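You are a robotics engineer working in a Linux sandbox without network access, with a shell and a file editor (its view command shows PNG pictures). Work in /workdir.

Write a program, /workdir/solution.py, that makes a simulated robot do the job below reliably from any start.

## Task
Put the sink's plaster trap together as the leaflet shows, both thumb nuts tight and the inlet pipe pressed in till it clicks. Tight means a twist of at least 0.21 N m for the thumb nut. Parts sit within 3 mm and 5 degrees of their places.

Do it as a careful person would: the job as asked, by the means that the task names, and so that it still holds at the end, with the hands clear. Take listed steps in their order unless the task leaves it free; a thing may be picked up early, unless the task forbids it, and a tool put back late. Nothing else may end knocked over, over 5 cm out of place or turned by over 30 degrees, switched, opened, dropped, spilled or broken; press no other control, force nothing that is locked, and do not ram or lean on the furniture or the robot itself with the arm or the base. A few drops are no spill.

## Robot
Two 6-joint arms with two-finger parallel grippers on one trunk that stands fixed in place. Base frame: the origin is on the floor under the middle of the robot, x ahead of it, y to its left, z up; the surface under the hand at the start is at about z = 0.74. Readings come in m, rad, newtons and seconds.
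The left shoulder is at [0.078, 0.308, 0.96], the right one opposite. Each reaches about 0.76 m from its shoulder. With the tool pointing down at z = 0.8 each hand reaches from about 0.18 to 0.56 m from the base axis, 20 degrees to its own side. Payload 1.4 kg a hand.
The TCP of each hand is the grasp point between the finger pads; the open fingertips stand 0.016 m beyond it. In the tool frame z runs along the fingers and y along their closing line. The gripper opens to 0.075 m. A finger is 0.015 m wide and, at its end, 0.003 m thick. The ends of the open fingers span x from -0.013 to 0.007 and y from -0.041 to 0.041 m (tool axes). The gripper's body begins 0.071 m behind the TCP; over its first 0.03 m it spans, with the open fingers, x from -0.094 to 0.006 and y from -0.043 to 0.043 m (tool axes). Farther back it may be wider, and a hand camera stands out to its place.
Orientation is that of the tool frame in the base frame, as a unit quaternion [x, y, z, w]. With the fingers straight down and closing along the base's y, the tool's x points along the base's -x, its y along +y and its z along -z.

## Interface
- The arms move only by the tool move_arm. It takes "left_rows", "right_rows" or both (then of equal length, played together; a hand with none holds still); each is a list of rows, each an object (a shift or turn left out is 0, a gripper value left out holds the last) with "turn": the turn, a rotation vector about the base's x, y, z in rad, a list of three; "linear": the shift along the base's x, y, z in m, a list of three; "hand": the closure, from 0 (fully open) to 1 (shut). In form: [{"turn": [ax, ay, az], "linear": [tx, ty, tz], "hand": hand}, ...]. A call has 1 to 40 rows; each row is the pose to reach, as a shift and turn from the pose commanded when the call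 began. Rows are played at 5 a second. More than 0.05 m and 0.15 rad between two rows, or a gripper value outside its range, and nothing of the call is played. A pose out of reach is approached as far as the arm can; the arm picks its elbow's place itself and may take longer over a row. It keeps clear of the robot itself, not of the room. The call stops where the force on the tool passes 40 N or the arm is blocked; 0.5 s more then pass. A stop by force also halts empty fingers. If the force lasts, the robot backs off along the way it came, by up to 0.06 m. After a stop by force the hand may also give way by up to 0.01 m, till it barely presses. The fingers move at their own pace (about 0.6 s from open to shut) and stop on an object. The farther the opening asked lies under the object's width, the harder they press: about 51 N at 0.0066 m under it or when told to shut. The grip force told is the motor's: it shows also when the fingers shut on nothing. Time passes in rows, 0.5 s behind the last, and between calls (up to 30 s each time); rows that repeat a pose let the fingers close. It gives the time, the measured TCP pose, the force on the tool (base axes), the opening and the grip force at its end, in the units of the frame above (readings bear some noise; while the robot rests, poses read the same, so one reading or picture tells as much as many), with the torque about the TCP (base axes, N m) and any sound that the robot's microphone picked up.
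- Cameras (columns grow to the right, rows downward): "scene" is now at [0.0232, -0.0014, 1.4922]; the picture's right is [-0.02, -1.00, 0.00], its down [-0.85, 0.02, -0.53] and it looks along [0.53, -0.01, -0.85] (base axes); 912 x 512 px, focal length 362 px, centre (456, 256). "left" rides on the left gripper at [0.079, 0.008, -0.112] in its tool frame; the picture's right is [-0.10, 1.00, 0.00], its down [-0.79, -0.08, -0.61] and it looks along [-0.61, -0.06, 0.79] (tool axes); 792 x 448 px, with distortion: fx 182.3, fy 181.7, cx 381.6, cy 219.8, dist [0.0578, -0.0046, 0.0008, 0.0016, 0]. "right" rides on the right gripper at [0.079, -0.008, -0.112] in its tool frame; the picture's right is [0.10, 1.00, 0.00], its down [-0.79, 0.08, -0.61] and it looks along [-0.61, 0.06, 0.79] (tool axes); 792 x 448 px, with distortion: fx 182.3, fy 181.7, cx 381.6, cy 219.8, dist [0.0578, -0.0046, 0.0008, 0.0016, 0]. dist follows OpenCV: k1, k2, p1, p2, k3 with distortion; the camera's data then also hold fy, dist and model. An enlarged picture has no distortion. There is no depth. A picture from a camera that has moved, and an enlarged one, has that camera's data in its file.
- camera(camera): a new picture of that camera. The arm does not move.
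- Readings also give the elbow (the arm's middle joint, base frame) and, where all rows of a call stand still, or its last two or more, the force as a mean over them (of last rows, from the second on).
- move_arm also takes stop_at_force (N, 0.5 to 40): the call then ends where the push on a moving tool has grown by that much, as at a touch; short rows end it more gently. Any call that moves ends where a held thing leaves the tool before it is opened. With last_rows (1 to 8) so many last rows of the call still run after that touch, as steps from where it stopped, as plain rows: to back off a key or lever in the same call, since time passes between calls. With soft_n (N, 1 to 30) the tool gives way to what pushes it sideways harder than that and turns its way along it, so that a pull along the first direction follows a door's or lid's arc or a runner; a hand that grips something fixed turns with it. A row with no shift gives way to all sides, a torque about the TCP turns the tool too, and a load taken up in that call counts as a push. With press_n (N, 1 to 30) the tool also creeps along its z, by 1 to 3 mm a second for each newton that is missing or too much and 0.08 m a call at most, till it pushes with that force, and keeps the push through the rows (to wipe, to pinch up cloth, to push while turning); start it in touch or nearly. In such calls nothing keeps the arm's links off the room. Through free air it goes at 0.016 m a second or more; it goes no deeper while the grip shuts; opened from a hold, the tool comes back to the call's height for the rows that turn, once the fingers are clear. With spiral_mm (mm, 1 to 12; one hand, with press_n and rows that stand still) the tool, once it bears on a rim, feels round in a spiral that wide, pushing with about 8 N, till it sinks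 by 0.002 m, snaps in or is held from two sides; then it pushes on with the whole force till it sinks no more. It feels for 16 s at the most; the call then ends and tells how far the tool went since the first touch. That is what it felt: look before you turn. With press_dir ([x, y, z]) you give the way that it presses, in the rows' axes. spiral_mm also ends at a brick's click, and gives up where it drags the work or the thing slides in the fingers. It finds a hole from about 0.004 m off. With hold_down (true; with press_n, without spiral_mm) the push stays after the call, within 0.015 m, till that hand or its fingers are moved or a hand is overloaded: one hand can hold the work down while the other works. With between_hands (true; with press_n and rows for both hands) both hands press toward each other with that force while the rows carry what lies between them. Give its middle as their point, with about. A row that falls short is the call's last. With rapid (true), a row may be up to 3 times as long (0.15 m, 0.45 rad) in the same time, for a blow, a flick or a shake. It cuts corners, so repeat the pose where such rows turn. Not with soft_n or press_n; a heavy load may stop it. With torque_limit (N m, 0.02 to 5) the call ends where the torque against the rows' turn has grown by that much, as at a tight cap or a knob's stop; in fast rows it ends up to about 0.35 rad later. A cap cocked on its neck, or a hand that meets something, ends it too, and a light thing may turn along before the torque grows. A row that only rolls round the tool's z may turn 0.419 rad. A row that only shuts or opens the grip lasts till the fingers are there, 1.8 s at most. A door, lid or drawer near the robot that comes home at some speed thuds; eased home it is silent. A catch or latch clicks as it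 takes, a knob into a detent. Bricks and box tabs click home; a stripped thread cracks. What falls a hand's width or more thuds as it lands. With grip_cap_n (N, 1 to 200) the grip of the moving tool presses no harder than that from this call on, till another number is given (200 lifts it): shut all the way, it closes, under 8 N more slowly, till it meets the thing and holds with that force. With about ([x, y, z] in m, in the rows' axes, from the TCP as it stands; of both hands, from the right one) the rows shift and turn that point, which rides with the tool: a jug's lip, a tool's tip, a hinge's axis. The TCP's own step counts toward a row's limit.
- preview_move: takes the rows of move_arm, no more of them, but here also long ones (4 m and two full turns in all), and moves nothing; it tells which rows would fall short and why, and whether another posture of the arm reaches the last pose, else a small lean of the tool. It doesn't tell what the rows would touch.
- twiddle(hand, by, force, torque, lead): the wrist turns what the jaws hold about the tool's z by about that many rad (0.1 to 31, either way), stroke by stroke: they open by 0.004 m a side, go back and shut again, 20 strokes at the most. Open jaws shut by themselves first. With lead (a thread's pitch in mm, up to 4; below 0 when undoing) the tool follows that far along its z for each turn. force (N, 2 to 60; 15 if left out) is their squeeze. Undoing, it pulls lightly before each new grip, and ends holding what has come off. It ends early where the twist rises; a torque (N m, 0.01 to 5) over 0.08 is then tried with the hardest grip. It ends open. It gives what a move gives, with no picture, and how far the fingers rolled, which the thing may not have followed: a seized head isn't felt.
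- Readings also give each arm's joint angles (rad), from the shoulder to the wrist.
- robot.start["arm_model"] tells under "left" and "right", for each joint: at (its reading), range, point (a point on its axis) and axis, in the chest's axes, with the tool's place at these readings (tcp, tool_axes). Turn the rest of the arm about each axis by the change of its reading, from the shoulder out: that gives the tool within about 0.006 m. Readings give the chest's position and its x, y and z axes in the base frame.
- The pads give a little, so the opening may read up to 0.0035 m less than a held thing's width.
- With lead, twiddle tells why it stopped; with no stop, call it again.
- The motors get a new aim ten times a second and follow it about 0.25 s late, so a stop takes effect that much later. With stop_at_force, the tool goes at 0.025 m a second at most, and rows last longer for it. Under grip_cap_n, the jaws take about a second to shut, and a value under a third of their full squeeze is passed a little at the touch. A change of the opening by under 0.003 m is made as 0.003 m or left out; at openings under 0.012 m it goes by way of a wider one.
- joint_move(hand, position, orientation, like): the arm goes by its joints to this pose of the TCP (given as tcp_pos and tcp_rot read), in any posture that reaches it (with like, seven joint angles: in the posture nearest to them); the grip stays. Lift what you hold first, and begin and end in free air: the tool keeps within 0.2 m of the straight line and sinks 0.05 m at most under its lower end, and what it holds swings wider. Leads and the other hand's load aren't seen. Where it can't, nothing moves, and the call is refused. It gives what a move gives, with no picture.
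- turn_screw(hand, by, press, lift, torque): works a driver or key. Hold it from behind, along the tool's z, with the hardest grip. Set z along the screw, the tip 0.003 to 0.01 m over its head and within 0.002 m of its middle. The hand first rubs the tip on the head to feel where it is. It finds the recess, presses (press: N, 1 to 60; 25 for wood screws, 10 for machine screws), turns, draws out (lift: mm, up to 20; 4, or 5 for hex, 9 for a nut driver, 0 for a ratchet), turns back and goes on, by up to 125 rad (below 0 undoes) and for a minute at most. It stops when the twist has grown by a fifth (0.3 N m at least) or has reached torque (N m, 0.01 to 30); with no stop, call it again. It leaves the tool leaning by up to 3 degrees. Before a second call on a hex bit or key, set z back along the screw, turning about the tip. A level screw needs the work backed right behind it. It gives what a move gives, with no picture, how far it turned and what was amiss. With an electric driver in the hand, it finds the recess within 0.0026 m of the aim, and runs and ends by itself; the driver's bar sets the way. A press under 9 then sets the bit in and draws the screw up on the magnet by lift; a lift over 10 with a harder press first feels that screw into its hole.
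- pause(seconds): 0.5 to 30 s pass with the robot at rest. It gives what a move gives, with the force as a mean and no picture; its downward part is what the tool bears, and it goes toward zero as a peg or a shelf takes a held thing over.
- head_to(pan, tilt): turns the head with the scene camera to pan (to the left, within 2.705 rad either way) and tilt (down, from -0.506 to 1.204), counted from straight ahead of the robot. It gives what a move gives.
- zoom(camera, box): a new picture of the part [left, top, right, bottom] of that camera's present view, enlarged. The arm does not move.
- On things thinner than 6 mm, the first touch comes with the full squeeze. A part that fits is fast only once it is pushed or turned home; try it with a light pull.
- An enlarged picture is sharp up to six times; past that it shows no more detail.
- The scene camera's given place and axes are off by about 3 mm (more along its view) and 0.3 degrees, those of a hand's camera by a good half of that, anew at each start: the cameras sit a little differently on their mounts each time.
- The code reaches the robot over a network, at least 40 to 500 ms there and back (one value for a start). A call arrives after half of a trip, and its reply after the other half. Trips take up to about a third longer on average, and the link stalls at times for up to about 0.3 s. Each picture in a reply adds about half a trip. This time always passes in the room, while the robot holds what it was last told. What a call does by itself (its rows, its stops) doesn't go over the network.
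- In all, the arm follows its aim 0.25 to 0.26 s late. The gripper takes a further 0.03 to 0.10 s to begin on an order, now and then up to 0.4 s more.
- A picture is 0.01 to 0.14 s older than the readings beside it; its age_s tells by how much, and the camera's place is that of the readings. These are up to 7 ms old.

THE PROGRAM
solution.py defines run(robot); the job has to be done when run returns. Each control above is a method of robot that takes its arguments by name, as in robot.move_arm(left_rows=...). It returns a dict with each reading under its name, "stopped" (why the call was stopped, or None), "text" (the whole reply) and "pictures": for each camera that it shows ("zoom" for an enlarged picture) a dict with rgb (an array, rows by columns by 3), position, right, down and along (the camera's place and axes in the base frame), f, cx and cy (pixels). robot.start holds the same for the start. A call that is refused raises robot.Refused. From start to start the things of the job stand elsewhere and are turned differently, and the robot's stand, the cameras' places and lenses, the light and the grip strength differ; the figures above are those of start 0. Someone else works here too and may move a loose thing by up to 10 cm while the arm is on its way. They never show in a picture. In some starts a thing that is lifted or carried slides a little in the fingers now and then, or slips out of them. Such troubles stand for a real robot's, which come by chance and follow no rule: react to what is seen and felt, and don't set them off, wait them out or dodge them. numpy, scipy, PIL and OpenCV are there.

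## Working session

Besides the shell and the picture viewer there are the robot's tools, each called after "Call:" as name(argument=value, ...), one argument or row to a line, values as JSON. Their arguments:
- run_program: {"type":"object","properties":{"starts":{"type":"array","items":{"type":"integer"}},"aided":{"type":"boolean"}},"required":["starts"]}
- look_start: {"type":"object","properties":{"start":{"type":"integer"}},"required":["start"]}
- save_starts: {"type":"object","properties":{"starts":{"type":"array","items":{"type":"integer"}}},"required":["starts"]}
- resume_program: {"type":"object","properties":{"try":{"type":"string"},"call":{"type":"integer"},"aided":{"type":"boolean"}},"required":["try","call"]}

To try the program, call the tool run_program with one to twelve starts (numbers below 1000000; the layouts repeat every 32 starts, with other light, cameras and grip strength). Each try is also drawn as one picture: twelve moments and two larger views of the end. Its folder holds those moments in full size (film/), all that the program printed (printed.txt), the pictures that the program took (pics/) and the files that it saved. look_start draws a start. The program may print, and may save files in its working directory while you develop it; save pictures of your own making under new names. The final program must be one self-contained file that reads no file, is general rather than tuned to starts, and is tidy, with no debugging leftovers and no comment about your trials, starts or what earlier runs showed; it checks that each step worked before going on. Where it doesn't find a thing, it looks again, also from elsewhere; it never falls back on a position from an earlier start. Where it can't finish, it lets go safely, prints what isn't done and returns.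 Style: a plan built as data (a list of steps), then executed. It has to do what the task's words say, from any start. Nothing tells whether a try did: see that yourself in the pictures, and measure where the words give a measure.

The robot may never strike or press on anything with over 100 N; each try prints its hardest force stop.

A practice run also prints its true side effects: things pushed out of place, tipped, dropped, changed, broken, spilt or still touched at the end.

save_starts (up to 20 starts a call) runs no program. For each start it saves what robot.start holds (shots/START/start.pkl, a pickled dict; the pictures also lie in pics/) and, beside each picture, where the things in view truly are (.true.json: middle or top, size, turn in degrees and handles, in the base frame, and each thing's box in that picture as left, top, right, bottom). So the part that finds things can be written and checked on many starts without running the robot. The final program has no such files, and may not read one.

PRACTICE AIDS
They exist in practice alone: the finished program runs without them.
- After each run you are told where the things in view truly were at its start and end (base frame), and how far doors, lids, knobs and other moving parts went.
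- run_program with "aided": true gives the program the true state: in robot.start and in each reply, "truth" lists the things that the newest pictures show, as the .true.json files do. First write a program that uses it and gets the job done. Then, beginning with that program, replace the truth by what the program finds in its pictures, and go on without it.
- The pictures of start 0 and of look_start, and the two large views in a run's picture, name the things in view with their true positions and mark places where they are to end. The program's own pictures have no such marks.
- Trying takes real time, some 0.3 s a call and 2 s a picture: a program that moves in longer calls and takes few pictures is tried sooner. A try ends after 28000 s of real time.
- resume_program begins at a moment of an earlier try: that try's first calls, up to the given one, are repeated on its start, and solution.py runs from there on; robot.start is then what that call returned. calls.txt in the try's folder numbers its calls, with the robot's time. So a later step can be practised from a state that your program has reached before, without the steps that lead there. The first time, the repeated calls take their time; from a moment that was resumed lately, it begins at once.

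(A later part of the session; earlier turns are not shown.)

View /tmp/m.png

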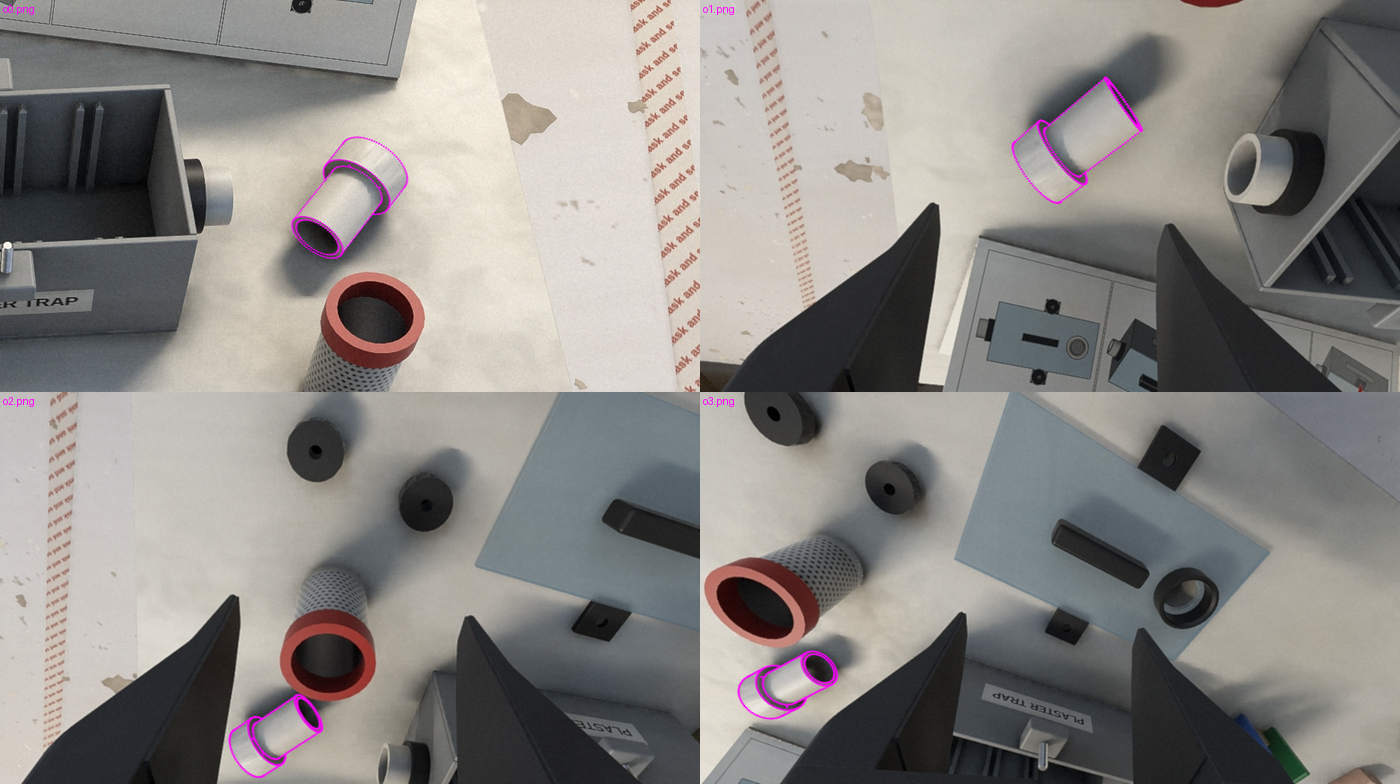

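```bash
cd /workdir && ls -la . src dev && cat src/a_geometry.py
```

```text
.:
total 40
drwxr-xr-x  8 agent agent 4096 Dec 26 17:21 .
drwxr-xr-x 22 root  root  4096 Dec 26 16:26 ..
drwxr-xr-x  3 agent agent 4096 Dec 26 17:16 dev
drwxr-xr-x  2 agent agent 4096 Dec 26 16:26 pics
drwxr-xr-x 11 agent agent 4096 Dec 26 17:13 runs
drwxr-xr-x 18 agent agent 4096 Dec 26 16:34 shots
-rw-r--r--  1 agent agent  848 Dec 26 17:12 solution.py
drwxr-xr-x  2 agent agent 4096 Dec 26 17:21 src
drwxr-xr-x  3 agent agent 4096 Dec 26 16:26 start0

dev:
total 48
drwxr-xr-x 3 agent agent 4096 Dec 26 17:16 .
drwxr-xr-x 8 agent agent 4096 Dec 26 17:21 ..
drwxr-xr-x 2 agent agent 4096 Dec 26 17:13 __pycache__
-rw-r--r-- 1 agent agent 2267 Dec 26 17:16 b2.py
-rw-r--r-- 1 agent agent 4150 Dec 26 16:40 base.py
-rw-r--r-- 1 agent agent 2112 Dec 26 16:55 bundle.py
-rw-r--r-- 1 agent agent 2280 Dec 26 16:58 err.py
-rw-r--r-- 1 agent agent 3035 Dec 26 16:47 mod0.py
-rw-r--r-- 1 agent agent  546 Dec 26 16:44 mont.py
-rw-r--r-- 1 agent agent 6139 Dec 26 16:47 vis0.py

src:
total 28
drwxr-xr-x 2 agent agent  4096 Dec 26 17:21 .
drwxr-xr-x 8 agent agent  4096 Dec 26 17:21 ..
-rw-r--r-- 1 agent agent  4671 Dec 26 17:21 a_geometry.py
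-rw-r--r-- 1 agent agent 10140 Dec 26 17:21 b_shapes.py
"""Assemble the plaster trap: weirs, strainer basket, lid, thumb nuts and inlet pipe.

Parts are found and measured by fitting their edges to the pictures. Every carry is planned
against a height map of the table, and every fit is aimed by looking at the held part and
its seat in the same pictures. Lengths are in metres unless a name or a docstring says mm.
"""
from dataclasses import dataclass, field
from itertools import product

import cv2
import numpy as np
from scipy import ndimage
from scipy.optimize import least_squares
from scipy.spatial.transform import Rotation

MM = 0.001
DEG = np.pi / 180
TABLE = 0.74
X, Y, Z = np.eye(3)


class Trouble(Exception):
    """A step could not be carried out as planned."""


# ---------------------------------------------------------------- rigid motions

def pose(shift=(0, 0, 0), turn=(0, 0, 0)):
    """Homogeneous transform from a shift and a rotation vector."""
    T = np.eye(4)
    T[:3, :3] = cv2.Rodrigues(np.array(turn, float))[0]
    T[:3, 3] = shift
    return T


def spin(axis, angle):
    return pose(turn=axis * angle)


def from_axes(x, y, z, origin):
    T = np.eye(4)
    T[:3] = np.column_stack([x, y, z, origin])
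    u, _, v = np.linalg.svd(T[:3, :3])
    T[:3, :3] = u @ v
    return T


def inv(T):
    return np.linalg.inv(T)


def twist(x):
    return pose(x[:3], x[3:])


def untwist(T):
    return np.r_[T[:3, 3], Rotation.from_matrix(T[:3, :3]).as_rotvec()]


def apply(T, points):
    """Transform points by one pose or by a stack of poses."""
    points = np.asarray(points, float)
    shift = T[..., None, :3, 3] if points.ndim > 1 else T[..., :3, 3]
    return points @ np.swapaxes(T[..., :3, :3], -1, -2) + shift


def shifted(T, by):
    T = T.copy()
    T[..., :3, 3] += by
    return T


def gap(A, B):
    """Distance and angle between two poses."""
    x = untwist(inv(A) @ B)
    return np.linalg.norm(x[:3]), np.linalg.norm(x[3:])


def between(A, B, share):
    turn = Rotation.from_matrix(B[:3, :3] @ A[:3, :3].T).as_rotvec()
    T = pose(turn=turn * share) @ A
    T[:3, 3] = A[:3, 3] + share * (B[:3, 3] - A[:3, 3])
    return T


def yaw_of(T):
    return np.arctan2(T[1, 0], T[0, 0])


def tilt_of(T):
    return np.arccos(np.clip(T[..., 2, 2], -1, 1))


def on_table(x, y, yaw=0.0):
    return pose((x, y, TABLE), Z * yaw)


# ---------------------------------------------------------------- arm kinematics

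BASE = np.array([0.06, -0.3, 0.96])
SHOULDER, UPPER_ARM, WRIST_LINK = 0.02, 0.264, 0.074
FOREARM, FOREARM_BEND = np.hypot(0.06, 0.245), np.arctan2(0.06, 0.245)
TCP_OFFSET = np.array([0.044, 0.0, 0.1663])
JOINT_MIN = np.array([-2.583, -1.536, 0.035, -1.536, 0.035, -2.059])
JOINT_MAX = np.array([3.019, 2.059, 3.054, 1.536, 3.107, 2.059])
MIRROR = np.diag([1.0, -1.0, 1.0, 1.0])
SIDES = ("left", "right")


def links(side, q):
    """Poses of the shoulder, elbow, wrist and tool for six joint angles."""
    shoulder = pose(BASE, Z * q[0]) @ pose(X * SHOULDER, Y * q[1])
    elbow = shoulder @ pose(Z * UPPER_ARM, Y * q[2])
    wrist = elbow @ pose((-0.06, 0, 0.245), Y * q[3])
    tool = wrist @ pose(Z * WRIST_LINK, X * (q[4] - np.pi / 2)) @ spin(Z, q[5]) @ pose(TCP_OFFSET)
    frames = np.array([shoulder, elbow, wrist, tool])
    return MIRROR @ frames @ MIRROR if side == "left" else frames


def forward(side, q):
    return links(side, q)[3]


def inverse(side, T):
    """Joint angles for a tool pose (or a stack of them) and the length of reach to spare."""
    if side == "left":
        T = MIRROR @ T @ MIRROR
    R = T[..., :3, :3]
    centre = T[..., :3, 3] - R @ TCP_OFFSET - BASE
    heading = np.arctan2(centre[..., 1], centre[..., 0])
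    c, s = np.cos(heading), np.sin(heading)
    across = c[..., None] * R[..., 1, :] - s[..., None] * R[..., 0, :]
    pitch = np.arctan2(c * R[..., 0, 2] + s * R[..., 1, 2], R[..., 2, 2])
    pitch = np.where(pitch < -1, pitch + 2 * np.pi, pitch)
    out = np.hypot(centre[..., 0], centre[..., 1]) - SHOULDER - WRIST_LINK * np.sin(pitch)
    up = centre[..., 2] - WRIST_LINK * np.cos(pitch)
    reach = np.hypot(out, up)
    bend = np.arccos(np.clip(
        (reach ** 2 - UPPER_ARM ** 2 - FOREARM ** 2) / (2 * UPPER_ARM * FOREARM), -1, 1))
    shoulder = np.arctan2(out, up) - np.arctan2(
        FOREARM * np.sin(bend), UPPER_ARM + FOREARM * np.cos(bend))
    elbow = bend + FOREARM_BEND
    q = np.stack([heading, shoulder, elbow, pitch - shoulder - elbow,
                  np.arccos(np.clip(across[..., 2], -1, 1)),
                  np.arctan2(across[..., 0], across[..., 1])], -1)
    return q, UPPER_ARM + FOREARM - reach


def joint_room(q):
    return np.minimum(q - JOINT_MIN, JOINT_MAX - q).min(-1)
```

```bash
cd /workdir && cat src/b_shapes.py && cat dev/base.py
```

```text
# ---------------------------------------------------------------- shapes

class Shape:
    """Solids, which hide and obstruct things, and edges, which show in pictures. Built in mm."""

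    def __init__(self):
        self.boxes, self.tubes, self.lines, self.circles = [], [], [], []
        self.marks = {}
        self.clouds = {}

    def line(self, a, b):
        self.lines.append((np.array(a) * MM, np.array(b) * MM))

    def outline(self, *corners):
        for a, b in zip(corners, corners[1:] + corners[:1]):
            self.line(a, b)

    def wire(self, x, y, z):
        for i, j in product((0, 1), repeat=2):
            self.line((x[0], y[i], z[j]), (x[1], y[i], z[j]))
            self.line((x[i], y[0], z[j]), (x[i], y[1], z[j]))
            self.line((x[i], y[j], z[0]), (x[i], y[j], z[1]))

    def box(self, x, y, z, edges=True):
        self.boxes.append(np.sort([x, y, z], 1).T * MM)
        if edges:
            self.wire(x, y, z)

    def circle(self, centre, axis, radius):
        self.circles.append((np.array(centre) * MM, axis, radius * MM))

    def tube(self, foot, axis, length, radius, bore=0.0, rims=(0, 1), mouths=()):
        """A cylinder; rims and mouths name the ends whose outer and inner circles show."""
        self.tubes.append((np.array(foot) * MM, axis, length * MM, radius * MM, bore * MM))
        for ends, r in ((rims, radius), (mouths, bore)):
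            for end in ends:
                self.circle(foot + np.eye(3)[axis] * length * end, axis, r)

    def mark(self, colour, points):
        """Points at which a picture should show the given colour class."""
        self.marks[colour] = np.array(list(points), float) * MM

    def edges(self, eye, step):
        """Points along the edges and outlines that can be seen from eye, with their directions."""
        lines = list(self.lines)
        for foot, axis, length, radius, _ in self.tubes:
            along = np.eye(3)[axis]
            out = (eye - foot) * (1 - along)
            ratio = min(radius / np.linalg.norm(out), 0.999)
            out /= np.linalg.norm(out)
            for side in (-1, 1):
                p = foot + radius * (out * ratio + side * np.cross(along, out) * np.sqrt(1 - ratio ** 2))
                lines.append((p, p + along * length))
        a, b = np.array(lines).transpose(1, 0, 2)
        length = np.linalg.norm(b - a, axis=1)
        count = np.rint(length / step).astype(int)
        which = np.repeat(np.arange(len(a)), count)
        share = (np.arange(len(which)) - (np.cumsum(count) - count)[which] + 0.5) / count[which]
        points = [a[which] + share[:, None] * (b - a)[which]]
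        directions = [((b - a) / length[:, None])[which]]
        for centre, axis, radius in self.circles:
            angle = np.linspace(0, 2 * np.pi, max(8, int(2 * np.pi * radius / step)), endpoint=False)
            radial = np.roll(np.stack([0 * angle, np.cos(angle), np.sin(angle)], 1), axis, 1)
            points.append(centre + radius * radial)
            directions.append(np.cross(np.eye(3)[axis], radial))
        points, directions = np.vstack(points), np.vstack(directions)
        shown = ~self.hides(points, eye)
        return points[shown], directions[shown]

    def hides(self, points, eye):
        """Which of the points the solids hide from eye."""
        ray = eye - points
        far = np.linalg.norm(ray, axis=1)
        ray /= far[:, None]
        ray[np.abs(ray) < 1e-9] = 1e-9
        hidden = np.zeros(len(points), bool)
        if self.boxes:
            a, b = (np.array(self.boxes).transpose(1, 0, 2)[:, :, None] - points) / ray
            inside = (np.minimum(np.maximum(a, b).min(2), far) - np.maximum(np.minimum(a, b).max(2), 0))
            hidden |= (inside > 0.3 * MM).any(0)
        for foot, axis, length, radius, bore in self.tubes:
            p, flat = points - foot, 1 - np.eye(3)[axis]
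            a, b = -p[:, axis] / ray[:, axis], (length - p[:, axis]) / ray[:, axis]
            A, B, C = ray ** 2 @ flat, (ray * p) @ flat, p ** 2 @ flat
            root = np.sqrt(np.maximum(B * B - A * (C - (radius - 0.1 * MM) ** 2), 0))
            enter = np.maximum(np.maximum(np.minimum(a, b), (-B - root) / A), 0)
            leave = np.minimum(np.minimum(np.maximum(a, b), (-B + root) / A), far)
            widest = np.maximum(A * enter ** 2 + 2 * B * enter, A * leave ** 2 + 2 * B * leave) + C
            hidden |= (leave - enter > 0.3 * MM) & (widest > (bore + 0.1 * MM) ** 2)
        return hidden

    def cloud(self, step):
        """Points all over the surface of the solids."""
        if step not in self.clouds:
            def spread(a, b):
                return np.linspace(a, b, int(np.ceil(abs(b - a) / step)) + 1)
            points = []
            for low, high in self.boxes:
                grid = np.array(list(product(*map(spread, low, high))))
                points.append(grid[((grid == low) | (grid == high)).any(1)])
            for foot, axis, length, radius, bore in self.tubes:
                for r in spread(bore, radius):
                    angle = np.linspace(0, 2 * np.pi, max(8, int(2 * np.pi * r / step)), endpoint=False)
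                    for h in spread(0, length):
                        ring = np.stack([h + 0 * angle, r * np.cos(angle), r * np.sin(angle)], 1)
                        points.append(foot + np.roll(ring, axis, 1))
            self.clouds[step] = np.vstack(points)
        return self.clouds[step]


def ring_of(radius, z, count=8, x=0):
    return [(x + radius * np.cos(a), radius * np.sin(a), z)
            for a in np.arange(count) * 2 * np.pi / count]


SLOTS = {"blue": -28, "yellow": 13, "green": 54}
WEIR_HEIGHTS = {"blue": 76, "yellow": 66, "green": 56}
RACK_SLOTS = (-40, 0, 40)
FLOOR, RIM, STUD_TOP, STUD_Y, INLET_X, RACK_FLOOR = 4, 84, 104, 64, -62, 6
LID_THICKNESS, COLLAR_TOP, NUT_HEIGHT = 4, 20, 16


def tank_shape():
    """Origin under the middle of the body, x towards the outlet."""
    s = Shape()
    s.wire((-96.7, 96.7), (-51.7, 51.7), (0.3, 83.6))
    s.wire((-93.1, 93.1), (-48.1, 48.1), (FLOOR, 83.6))
    s.box((-96.7, 96.7), (-51.7, 51.7), (0.3, FLOOR), edges=False)
    for side in (-1, 1):
        s.box((side * 93.1, side * 96.7), (-51.7, 51.7), (0.3, 83.6), edges=False)
        s.box((-96.7, 96.7), (side * 48.1, side * 51.7), (0.3, 83.6), edges=False)
        s.box((-13.6, 13.6), (side * 51.7, side * 75.5), (72.5, 83.5))
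        s.tube((0, side * STUD_Y, 83.5), 2, STUD_TOP - 83.5, 2.3, rims=(1,))
        for slot, face in product(SLOTS.values(), (-1, 1)):
            s.box((slot + 3 * face, slot + 7.1 * face), (side * 42.2, side * 48.1), (FLOOR, 76.3))
    s.tube((INLET_X, 0, FLOOR), 2, 9.4, 25.1, 21.5, rims=(1,), mouths=(1,))
    s.tube((96.7, 0, 52), 0, 12.2, 19.8)
    s.tube((108.9, 0, 52), 0, 15, 16, 12.6, mouths=(1,))
    s.outline((-48, -51.7, 25), (48, -51.7, 25), (48, -51.7, 45), (-48, -51.7, 45))
    s.mark("dark", product((-75, -45, -10, 30, 75), (-28, 0, 28), (RIM,)))
    return s


def weir_shape(colour):
    """Origin under the middle, x across the plate."""
    s, height = Shape(), WEIR_HEIGHTS[colour]
    s.box((-2.5, 2.5), (-47, 47), (0, height))
    s.mark(colour, product((0,), (-40, -20, 0, 20, 40), (height - 1, height - 10, height - 25)))
    return s


def rack_shape():
    s = Shape()
    for x in ((-56, -43.1), (-36.9, -3.1), (3.1, 36.9), (43.1, 56)):
        s.box(x, (-35.5, 35.5), (0, 21))
    return s


def basket_shape():
    s = Shape()
    s.tube((0, 0, 0), 2, 63, 21, rims=(0,))
    s.tube((0, 0, 63), 2, 13, 24, 18, mouths=(1,))
    s.mark("red", ring_of(21, 75, 12))
    return s


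def lid_shape():
    """Origin under the middle, with the axes of the tank that it closes."""
    s = Shape()
    s.box((-97, 97), (-52, 52), (0, LID_THICKNESS))
    for side in (-1, 1):
        s.box((-14, 14), (side * 52, side * 76), (0, LID_THICKNESS))
        s.circle((0, side * STUD_Y, LID_THICKNESS), 2, 3.8)
    s.box((-23, 43), (-6.2, 6.2), (LID_THICKNESS, 25.7))
    s.tube((INLET_X, 0, LID_THICKNESS), 2, COLLAR_TOP - LID_THICKNESS, 20.4, 16.5, mouths=(0, 1))
    s.mark("dark", [(x, 0, 16) for x in (-15, 0, 15, 35)] + ring_of(18.5, 14, 4, INLET_X)
           + list(product((-8, 8), (-66, 66), (LID_THICKNESS,))))
    s.mark("pale", product((-80, -35, 35, 80), (-40, 40), (LID_THICKNESS,)))
    return s


def nut_shape():
    s = Shape()
    s.tube((0, 0, 0), 2, NUT_HEIGHT, 14, 3, mouths=(0, 1))
    s.mark("dark", ring_of(9, 8) + [(0, 0, 8)])
    return s


def pipe_shape():
    """Origin in the middle of the narrow end, z towards the wide end."""
    s = Shape()
    s.tube((0, 0, 0), 2, 42, 16, 13.5, mouths=(0,))
    s.tube((0, 0, 42), 2, 16, 21, 16.5, mouths=(1,))
    s.mark("pale", ring_of(8, 22, 4) + ring_of(8, 34, 4))
    return s


LEAFLET_LEAN = 20 * DEG


def leaflet_shape():
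    """Origin in the middle of the lower edge, x along it, z up the leaning board."""
    s = Shape()
    s.box((-210, 210), (0, 3), (0, 281), edges=False)
    s.outline((-210, 0, 0), (210, 0, 0), (210, 0, 281), (-210, 0, 281))
    for x in (-202, -101, 0, 101, 202):
        s.line((x, 0, 8), (x, 0, 251))
    for z in (8, 130, 251):
        s.line((-202, 0, z), (202, 0, z))
    s.mark("pale", product((-190, -110, -90, -10, 10, 90, 110, 190), (0,), (16, 138)))
    return s


FINGER_STATIONS = ((16, -10, 5, 3), (6, -14, 7, 4), (-8, -26, 7, 8), (-25, -44, 7, 15),
                   (-42, -64, 7, 22), (-60, -92, 7, 28))


def hand_shape(opening, with_camera):
    """The gripper as blocks in the tool frame, for telling what it hides."""
    s, half = Shape(), opening / MM / 2
    for side in (-1, 1):
        for (z1, *_), (z0, back, front, thick) in zip(FINGER_STATIONS, FINGER_STATIONS[1:]):
            s.box((back, front), (side * (half - 0.5), side * (half + thick)), (z0, z1 + 1), False)
    s.box((-94, 10), (-half - 30, half + 30), (-75, -58), False)
    s.box((-94, 10), (-45, 45), (-101, -75), False)
    s.box((-78, -10), (-34, 34), (-275, -101), False)
    if with_camera:
        s.box((-10, 75), (-14, 14), (-136, -116), False)
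        s.box((68, 112), (-24, 24), (-146, -104), False)
    return s
import numpy as np, pickle, time
from scipy.spatial.transform import Rotation as Rot
np.set_printoptions(precision=4,suppress=True,linewidth=170)
def pose(p,R=np.eye(3)):
    T=np.eye(4);T[:3,:3]=R;T[:3,3]=p;return T
def rv(v): return Rot.from_rotvec(v).as_matrix()
def rx(a): return rv([a,0,0])
def ry(a): return rv([0,a,0])
def rz(a): return rv([0,0,a])
def logr(R): return Rot.from_matrix(R).as_rotvec()
DOWN=np.diag([-1.,1,-1])
LO=np.array([-2.583,-1.536,0.035,-1.536,0.035,-2.059]);HI=np.array([3.019,2.059,3.054,1.536,3.107,2.059])
R0=np.array([[1,0,0],[0,0,1],[0,-1,0.]])
OFF=np.array([0.044,0,0.1663]);L1=0.264;L2=np.hypot(.06,.245);BETA=np.arctan2(.06,.245)
MIR=np.diag([1,-1,1,1.])
def ik(side,T):
    T=np.asarray(T)
    if side=='left': T=MIR@T@MIR
    R=T[...,:3,:3];W=T[...,:3,3]-R@OFF-[.06,-.3,.96]
    q1=np.arctan2(W[...,1],W[...,0]);c,s=np.cos(q1),np.sin(q1)
    z=R[...,:,2];lat=lambda v:-s*v[...,0]+c*v[...,1]
    q6=np.arccos(np.clip(lat(z),-1,1));phi=np.arctan2(c*z[...,0]+s*z[...,1],z[...,2])
    phi=np.where(phi<-1.,phi+2*np.pi,phi)
    q7=np.arctan2(lat(R[...,:,0]),lat(R[...,:,1]))
    r=np.hypot(W[...,0],W[...,1])-.02-.074*np.sin(phi);h=W[...,2]-.074*np.cos(phi)
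    d=np.hypot(r,h)
    e=np.arccos(np.clip((d*d-L1**2-L2**2)/(2*L1*L2),-1,1))
    q2=np.arctan2(r,h)-np.arctan2(L2*np.sin(e),L1+L2*np.cos(e));q4=e+BETA
    q=np.stack([q1,q2,q4,phi-q2-q4,q6,q7],-1)
    return q,np.minimum(q-LO,HI-q).min(-1),L1+L2-d
def fk(side,q):
    q1,q2,q4,q5,q6,q7=q;phi=q2+q4+q5
    W=np.array([.06,-.3,.96])+rz(q1)@(np.array([.02,0,0])+ry(q2)@[0,0,.264]+ry(q2+q4)@[-.06,0,.245]+ry(phi)@[0,0,.074])
    R=rz(q1)@ry(phi)@rx(q6)@ry(q7)@R0
    T=pose(W+R@OFF,R)
    return MIR@T@MIR if side=='left' else T
class Arm:
    def __init__(s,bot,side):
        s.bot=bot;s.side=side;s.cmd=s.read()
    def read(s):
        r=s.bot.last
        return pose(r[s.side+'_tcp_pos'],Rot.from_quat(r[s.side+'_tcp_rot']).as_matrix())
    def q(s): return np.delete(s.bot.last[s.side+'_joint angles'],2)
    def get(s,k): return s.bot.last[s.side+'_'+k]
    def go(s,*Ts,step=0.04,turn=0.12,hand=None,hold=0,**kw):
        rows=[];A=s.cmd
        for T in Ts:
            d=T[:3,3]-A[:3,3];w=logr(T[:3,:3]@A[:3,:3].T)
            n=max(1,int(np.ceil(max(np.linalg.norm(d)/step,np.linalg.norm(w)/turn))))
            rows+=[pose(A[:3,3]+d*i/n,rv(w*i/n)@A[:3,:3]) for i in range(1,n+1)]
            A=T
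        rows+=[rows[-1]]*hold
        while rows:
            part,rows=rows[:40],rows[40:]
            out=[dict(linear=(T[:3,3]-s.cmd[:3,3]).tolist(),turn=logr(T[:3,:3]@s.cmd[:3,:3].T).tolist()) for T in part]
            if hand is not None:
                for o in out:o['hand']=hand
            r=s.bot.call('move_arm',**{s.side+'_rows':out},**kw)
            s.cmd=part[-1]
            if r['stopped']:
                print('stopped',r['stopped']);s.cmd=s.read();break
        return r
    def shift(s,d,**kw):
        T=s.cmd.copy();T[:3,3]+=d;return s.go(T,**kw)
    def grip(s,h,**kw): return s.go(s.cmd,hand=h,**kw)
class Bot:
    def __init__(s,robot):
        s.robot=robot;s.last=dict(robot.start);s.left=Arm(s,'left');s.right=Arm(s,'right');s.n=0;s.log=[]
    def call(s,name,**kw):
        r=getattr(s.robot,name)(**kw);s.n+=1
        if 't' in r: s.last=r
        return r
    def shot(s,cam,box=None,tag=''):
        r=s.call('zoom',camera=cam,box=[float(b) for b in box]) if box is not None else s.call('camera',camera=cam)
        p=dict(list(r['pictures'].values())[0]);p['cam']=cam;p['tag']=tag;p['n']=s.n;p['truth']=r.get('truth')
        p['state']={k:v for k,v in s.last.items() if k not in('pictures','text')}
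        p['cmd']={'left':s.left.cmd,'right':s.right.cmd}
        q=dict(p);del q['rgb'];q['file']='pics/%03d_%s.png'%(s.n,'zoom' if box is not None else cam)
        s.log.append(q);pickle.dump(s.log,open('log.pkl','wb'))
        return p
def proj(p,X):
    d=np.asarray(X)-p['position'];z=d@p['along']
    return np.stack([p['cx']+p['f']*(d@p['right'])/z,p['cy']+p['f']*(d@p['down'])/z],-1)
def truth(r):
    o={}
    for t in r['truth']:
        n=t['name'];
        if n in o:n+='2'
        o[n]=t
    return o
```

```bash
cd /workdir && cat dev/vis0.py && cat dev/mont.py && cat dev/bundle.py && cat dev/err.py
```

```text
from base import *
import cv2, glob, json
from PIL import Image
class Shape:
    def __init__(s):
        s.boxes=[];s.tubes=[];s.lines=[];s.circles=[];s.sides=[]
    def box(s,x,y,z,edges=True):
        lo,hi=np.sort([x,y,z],1).T;s.boxes.append((lo,hi))
        if edges:s.frame(x,y,z)
    def frame(s,x,y,z):
        for a in (0,1):
            for b in (0,1):
                s.lines+=[((x[0],y[a],z[b]),(x[1],y[a],z[b])),((x[a],y[0],z[b]),(x[a],y[1],z[b])),((x[a],y[b],z[0]),(x[a],y[b],z[1]))]
    def tube(s,c,axis,length,r,bore=0,ends=(0,1),bores=(0,1)):
        c=np.array(c,float);s.tubes.append((c,axis,length,r,bore));e=np.eye(3)[axis]*length
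        s.circles+=[(c+e*k,axis,r) for k in ends]+[(c+e*k,axis,bore) for k in bores if bore]
        s.sides.append((c,axis,length,r))
    def points(s,eye,n=None,step=0.003):
        P=[];D=[];cnt=[]
        lines=list(s.lines)
        for c,axis,length,r in s.sides:
            a=np.eye(3)[axis];v=eye-c;v=v-a*(v@a);d=max(np.linalg.norm(v),r*1.001);v/=d;w=np.cross(a,v)
            for k in(-1,1):
                p=c+r*(v*r/d+k*w*np.sqrt(1-(r/d)**2));lines.append((p,p+a*length))
        for a,b in lines:
            a=np.array(a);b=np.array(b);L=np.linalg.norm(b-a);m=n[len(cnt)] if n else max(1,int(L/step));cnt.append(m)
            P.append(a+np.outer((np.arange(m)+.5)/m,b-a));D.append(np.tile((b-a)/max(L,1e-9),(m,1)))
        for c,axis,r in s.circles:
            m=n[len(cnt)] if n else max(12,int(2*np.pi*r/step));cnt.append(m);t=np.arange(m)*2*np.pi/m
            u,v=np.eye(3)[(axis+1)%3],np.eye(3)[(axis+2)%3]
            P.append(c+r*(np.outer(np.cos(t),u)+np.outer(np.sin(t),v)));D.append(np.outer(-np.sin(t),u)+np.outer(np.cos(t),v))
        return np.vstack(P),np.vstack(D),cnt
    def hides(s,P,eye,eps=0.0003):
        d=eye-P;L=np.linalg.norm(d,axis=1);d=d/L[:,None];d[np.abs(d)<1e-9]=1e-9
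        hid=np.zeros(len(P),bool)
        for lo,hi in s.boxes:
            a=(lo-P)/d;b=(hi-P)/d
            hid|=np.minimum(np.maximum(a,b).min(1),L)-np.maximum(np.minimum(a,b).max(1),0)>eps
        for c,axis,length,r,bore in s.tubes:
            q=P-c;o=[(axis+1)%3,(axis+2)%3]
            a=-q[:,axis]/d[:,axis];b=(length-q[:,axis])/d[:,axis]
            A=(d[:,o]**2).sum(1);B=(d[:,o]*q[:,o]).sum(1);C=(q[:,o]**2).sum(1)
            root=np.sqrt(np.maximum(B*B-A*(C-(r-1e-4)**2),0))
            t0=np.maximum(np.maximum(np.minimum(a,b),(-B-root)/A),0);t1=np.minimum(np.minimum(np.maximum(a,b),(-B+root)/A),L)
            rad=lambda t:A*t*t+2*B*t+C
            hid|=(t1-t0>eps)&(np.maximum(rad(t0),rad(t1))>(bore+1e-4)**2)
        return hid
def camT(p): return pose(p['position'],np.stack([p['right'],p['down'],p['along']],1))
def ortho(T):
    T=T.copy();u,_,v=np.linalg.svd(T[:3,:3]);T[:3,:3]=u@v;return T
def load(run):
    log=pickle.load(open(run+'/log.pkl','rb'))
    files=[f for f in sorted(glob.glob(run+'/pics/*.png')) if '/000_' not in f]
    for p,f in zip(log,files):
        p['rgb']=np.array(Image.open(f).convert('RGB'));p['file']=f;p['T']=ortho(camT(p))
    return log
def pj(p,C,P):
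    Q=P@C[:3,:3].T+C[:3,3]
    return Q[:,:2]/Q[:,2:]*p['f']+[p['cx']-.5,p['cy']-.5]
def draw(p,items,out=None,scale=1):
    im=cv2.resize(p['rgb'],None,fx=scale,fy=scale,interpolation=cv2.INTER_CUBIC)
    for sh,C in items:
        eye=np.linalg.inv(C)[:3,3];P,D,_=sh.points(eye,step=0.0015);P=P[~sh.hides(P,eye)]
        for u in (pj(p,C,P)+.5)*scale-.5:
            if abs(u).max()<5000: cv2.circle(im,(int(u[0]*16),int(u[1]*16)),8,(255,0,255),-1,cv2.LINE_AA,4)
    if out:Image.fromarray(im).save(out)
    return im
def peaks(p,u,n,R):
    if 'g' not in p: p['g']=cv2.GaussianBlur(p['rgb'].astype(np.float32),(0,0),0.7)
    k=np.arange(-R-2,R+3);t=np.stack([-n[:,1],n[:,0]],1);prof=0
    for o in(-3,-1.5,0,1.5,3):
        m=(u[:,None]+n[:,None]*k[None,:,None]+t[:,None]*o).astype(np.float32)
        prof=prof+cv2.remap(p['g'],m[...,0],m[...,1],cv2.INTER_LINEAR,borderMode=cv2.BORDER_REPLICATE)/5
    g=np.sqrt(((prof[:,2:]-prof[:,:-2])**2).mean(2))/2
    a,b,c=g[:,:-2],g[:,1:-1],g[:,2:]
    ispk=(b>=a)&(b>c)
    pos=k[2:-2]+0.5*(a-c)/np.minimum(a-2*b+c,-1e-6)
    lum=prof[:,2:-2].mean(2)
    con=b/(0.012*lum+1.2)
    return np.where(ispk,pos,0),np.where(ispk,con**2/(con**2+2),0)*(con>0.7)
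def twist(x): return pose(x[:3],rv(x[3:]))
def measure(p,sh,C,R,step=0.003):
    eye=np.linalg.inv(C)[:3,3];P,D,cnt=sh.points(eye,step=step)
    u=pj(p,C,P);H,W=p['rgb'].shape[:2]
    t=pj(p,C,P+D*1e-4)-u;n=np.stack([-t[:,1],t[:,0]],1)/np.linalg.norm(t,axis=1)[:,None]
    ok=~sh.hides(P,eye)&(u[:,0]>4)&(u[:,0]<W-5)&(u[:,1]>4)&(u[:,1]<H-5)&((P@C[2,:3]+C[2,3])>0.02)
    pos,st=peaks(p,u[ok],n[ok],R)
    J=np.stack([((pj(p,C@twist(np.eye(6)[i]*1e-5),P[ok])-u[ok])*n[ok]).sum(1)/1e-5 for i in range(6)],1)
    return ok,cnt,u[ok],n[ok],pos,st,J
def assoc(pos,st,d,sig):
    w=st*np.exp(-0.5*((pos-d[:,None])/sig)**2);j=w.argmax(1);i=np.arange(len(d))
    return pos[i,j],w[i,j]
def fit(p,sh,C,sd,seed=0,rounds=3):
    rng=np.random.default_rng(seed);sd=np.array(sd,float)
    from scipy.ndimage import gaussian_filter1d,maximum_filter1d
    for it in range(rounds):
        ok,cnt,u,n,pos,st,J=measure(p,sh,C,3)
        spread=np.sqrt(((J*sd)**2).sum(1)).mean();R=int(min(150,3*spread+4))
        ok,cnt,u,n,pos,st,J=measure(p,sh,C,R)
        X=rng.normal(size=(3000,6))*sd;cur=sd.copy();sig=max(spread/4,1)
        while True:
            field=np.zeros_like(st)
            for o in range(-int(3*sig),int(3*sig)+1): field=np.maximum(field,np.roll(st,o,1)*np.exp(-.5*(o/sig)**2))
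            idx=np.clip(np.rint(X@J.T).astype(int)+R,0,2*R);sc=field[np.arange(len(J)),idx].sum(1)-0.5*((X/sd)**2).sum(1)
            best=X[np.argsort(-sc)[:60]]
            if sig<=1:break
            sig=max(sig/1.5,1);cov=np.linalg.inv(J.T@J/len(J)/sig**2+np.diag(1/sd**2))
            X=np.vstack([best,np.repeat(best,50,0)+rng.multivariate_normal(np.zeros(6),cov,3000)*0.7])
        x=best[0]
        for sig in(2,1.5,1,1,1,.8,.8):
            m,w=assoc(pos,st,J@x,sig);x=np.linalg.solve((J.T*w)@J+np.diag(1/sd**2),(J.T*w)@m)
        C=C@twist(x);sd=sd/3
    return C,w.mean()
import sys
from PIL import Image,ImageDraw
def mont(files,out='/tmp/m.png',cols=2,w=None):
    ims=[Image.open(f).convert('RGB') for f in files]
    w=w or 900;h=int(w*512/912)
    W=Image.new('RGB',(cols*w,h*((len(ims)+cols-1)//cols)))
    for i,(im,f) in enumerate(zip(ims,files)):
        im=im.resize((w,h),Image.LANCZOS);ImageDraw.Draw(im).text((3,3),f.split('/')[-1],fill=(255,0,255))
        W.paste(im,((i%cols)*w,(i//cols)*h))
    W.save(out)
if __name__=='__main__':
    mont(sys.argv[4:],sys.argv[1],int(sys.argv[2]),int(sys.argv[3]))
from mod0 import *
import sys
def bundle(fn,d,views,fixed=(),iters=5,sigs=(3,2,1.5,1,1,1),sdpose=None):
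    d=dict(d);keys=[k for k in d if k not in fixed]
    for sig in sigs:
        sh=fn(d);shs=[fn({**d,k:d[k]+0.01}) for k in keys]
        n=len(keys)+6*len(views);A=np.zeros((n,n));B=np.zeros(n);ws=[]
        for vi,v in enumerate(views):
            p,C=v[:2];ok,cnt,u,nn,pos,st,J=measure(p,sh,C,10,step=0.002);eye=np.linalg.inv(C)[:3,3]
            Jd=np.stack([((pj(p,C,s2.points(eye,cnt)[0][ok])-u)*nn).sum(1)/0.01 for s2 in shs],1)
            m,w=assoc(pos,st,np.zeros(len(u)),sig);ws.append(w.mean())
            JJ=np.hstack([Jd,J]);ix=np.r_[np.arange(len(keys)),len(keys)+6*vi+np.arange(6)]
            A[np.ix_(ix,ix)]+=(JJ.T*w)@JJ;B[ix]+=(JJ.T*w)@m
        A+=np.diag(np.r_[np.ones(len(keys))*2,np.tile(sdpose if sdpose is not None else [1e4]*3+[1e2]*3,len(views))])
        x=np.linalg.solve(A,B)
        for i,k in enumerate(keys):d[k]+=x[i]
        for vi,v in enumerate(views):v[1]=v[1]@twist(x[len(keys)+6*vi:][:6])
        print(sig,np.mean(ws))
    print({k:round(float(v),2) for k,v in d.items()})
    return d
if __name__=='__main__':
    T0=dict(TANK,H=86,lug0=72,lug1=86,ribz=80,labx=48,lab0=28,lab1=50,ringh=12,floor=3)
    views=[]
    for r in['005_start9','005_start6','005_start12']:
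        log=load('/workdir/runs/'+r);t=truth(log[0])
        for p in log:
            if p['tag'] in('trap tank','tank'):
                C=np.linalg.inv(p['T'])@truepose(t['trap tank'])
                if p['cam']=='scene': sd=[.004]*3+[.005,.005,.015]
                else: sd=[.012]*3+[.05]*3
                C2,q=fit(p,tank(T0),C,sd)
                print(r,p['cam'],round(q,2),end='; ')
                if q>.35:views.append([p,C2,r])
    d=bundle(tank,T0,views,fixed=('L',),sigs=(4,3,3,2,2,1.5,1.5,1,1,1))
    pickle.dump((d,[(v[0]['file'],v[1]) for v in views]),open('/tmp/tankfit.pkl','wb'))
    from mont import mont
    fs=[]
    for i in(0,5,18,25,40,60):
        draw(views[i][0],[(tank(d),views[i][1])],f'/tmp/o{i}.png');fs.append(f'/tmp/o{i}.png')
    mont(fs,'/tmp/m.png',2,900)
from mod0 import *
from scipy.optimize import least_squares
d,fits=pickle.load(open('/tmp/tankfit.pkl','rb'));fits=dict(fits)
def unt(E): return np.r_[E[:3,3],logr(E[:3,:3])]
def rd(p,side):
    s=p['state'];return pose(s[side+'_tcp_pos'],Rot.from_quat(s[side+'_tcp_rot']).as_matrix())
for r in['005_start9','005_start6','005_start12']:
    log=load('/workdir/runs/'+r);t=truth(log[0]);Tt=truepose(t['trap tank'])
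    p=log[1];Ts=p['T']@fits[p['file']];print(r,'scene err',unt(np.linalg.inv(Tt)@Ts)*[1e3,1e3,1e3,57,57,57])
    Tt[:3,:3]=rz(np.arctan2(Ts[1,0],Ts[0,0]))
    for side in['right','left']:
        V=[p for p in log if p['cam']==side and p['file'] in fits]
        X=np.linalg.inv(rd(V[0],side))@V[0]['T']
        rows=[]
        for p in V:
            Tr=p['T']@np.linalg.inv(X);Ttrue=Tt@np.linalg.inv(fits[p['file']])@np.linalg.inv(X)
            q=ik(side,Tr)[0];qt=ik(side,Ttrue)[0];qc=ik(side,p['cmd'][side])[0]
            rows.append((q,qt,Tr,Ttrue,qc))
        if r=='005_start9':
            for i,(q,qt,Tr,Ttrue,qc) in enumerate(rows):
                print(side,np.round(q,2),'dq',np.round(np.degrees(qt-q),1),'dp',np.round((Ttrue-Tr)[:3,3]*1000,1),'mv',np.sign(q-rows[i-1][0]).astype(int),np.round(np.degrees(q-qc),1))
        def res(x):
            return np.concatenate([unt(np.linalg.inv(fk(side,q+x[:6])@twist(x[6:12]))@twist(x[12:18])@Tt_)*[1e3,1e3,1e3,200,200,200] for q,qt,Tr,Tt_,qc in rows]+[x[6:12]/np.r_[[.002]*3,[.004]*3],x[12:18]/np.r_[[.001]*3,.001,.001,.003]])
        s=least_squares(res,np.zeros(18),loss='soft_l1');e=s.fun[:-12].reshape(-1,6)
        print(side,'offs',np.round(np.degrees(s.x[:6]),1),'mount',np.round(s.x[6:12]*[1e3,1e3,1e3,57,57,57],1),'rms',np.round(e.std(0)*[1,1,1,.286,.286,.286],2),'mean dp',np.round(np.mean([(a[3]-a[2])[:3,3] for a in rows],0)*1000,1))
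    if r!='005_start6':
        V=[p for p in log if p['tag']=='step'];C=np.linalg.inv(V[0]['T'])@Tt;sh=tank(d)
        C,q=fit(V[0],sh,C,[.012]*3+[.05]*3);X=np.linalg.inv(rd(V[0],'left'))@V[0]['T'];o=None
        for p in V:
            C,q=fit(p,sh,C,[.002]*3+[.005]*3,rounds=2);T=Tt@np.linalg.inv(C)@np.linalg.inv(X)
            a=np.r_[p['cmd']['left'][:3,3],rd(p,'left')[:3,3],T[:3,3]]*1000
            if o is None:o=a
            print(np.round(a-o,1))
```

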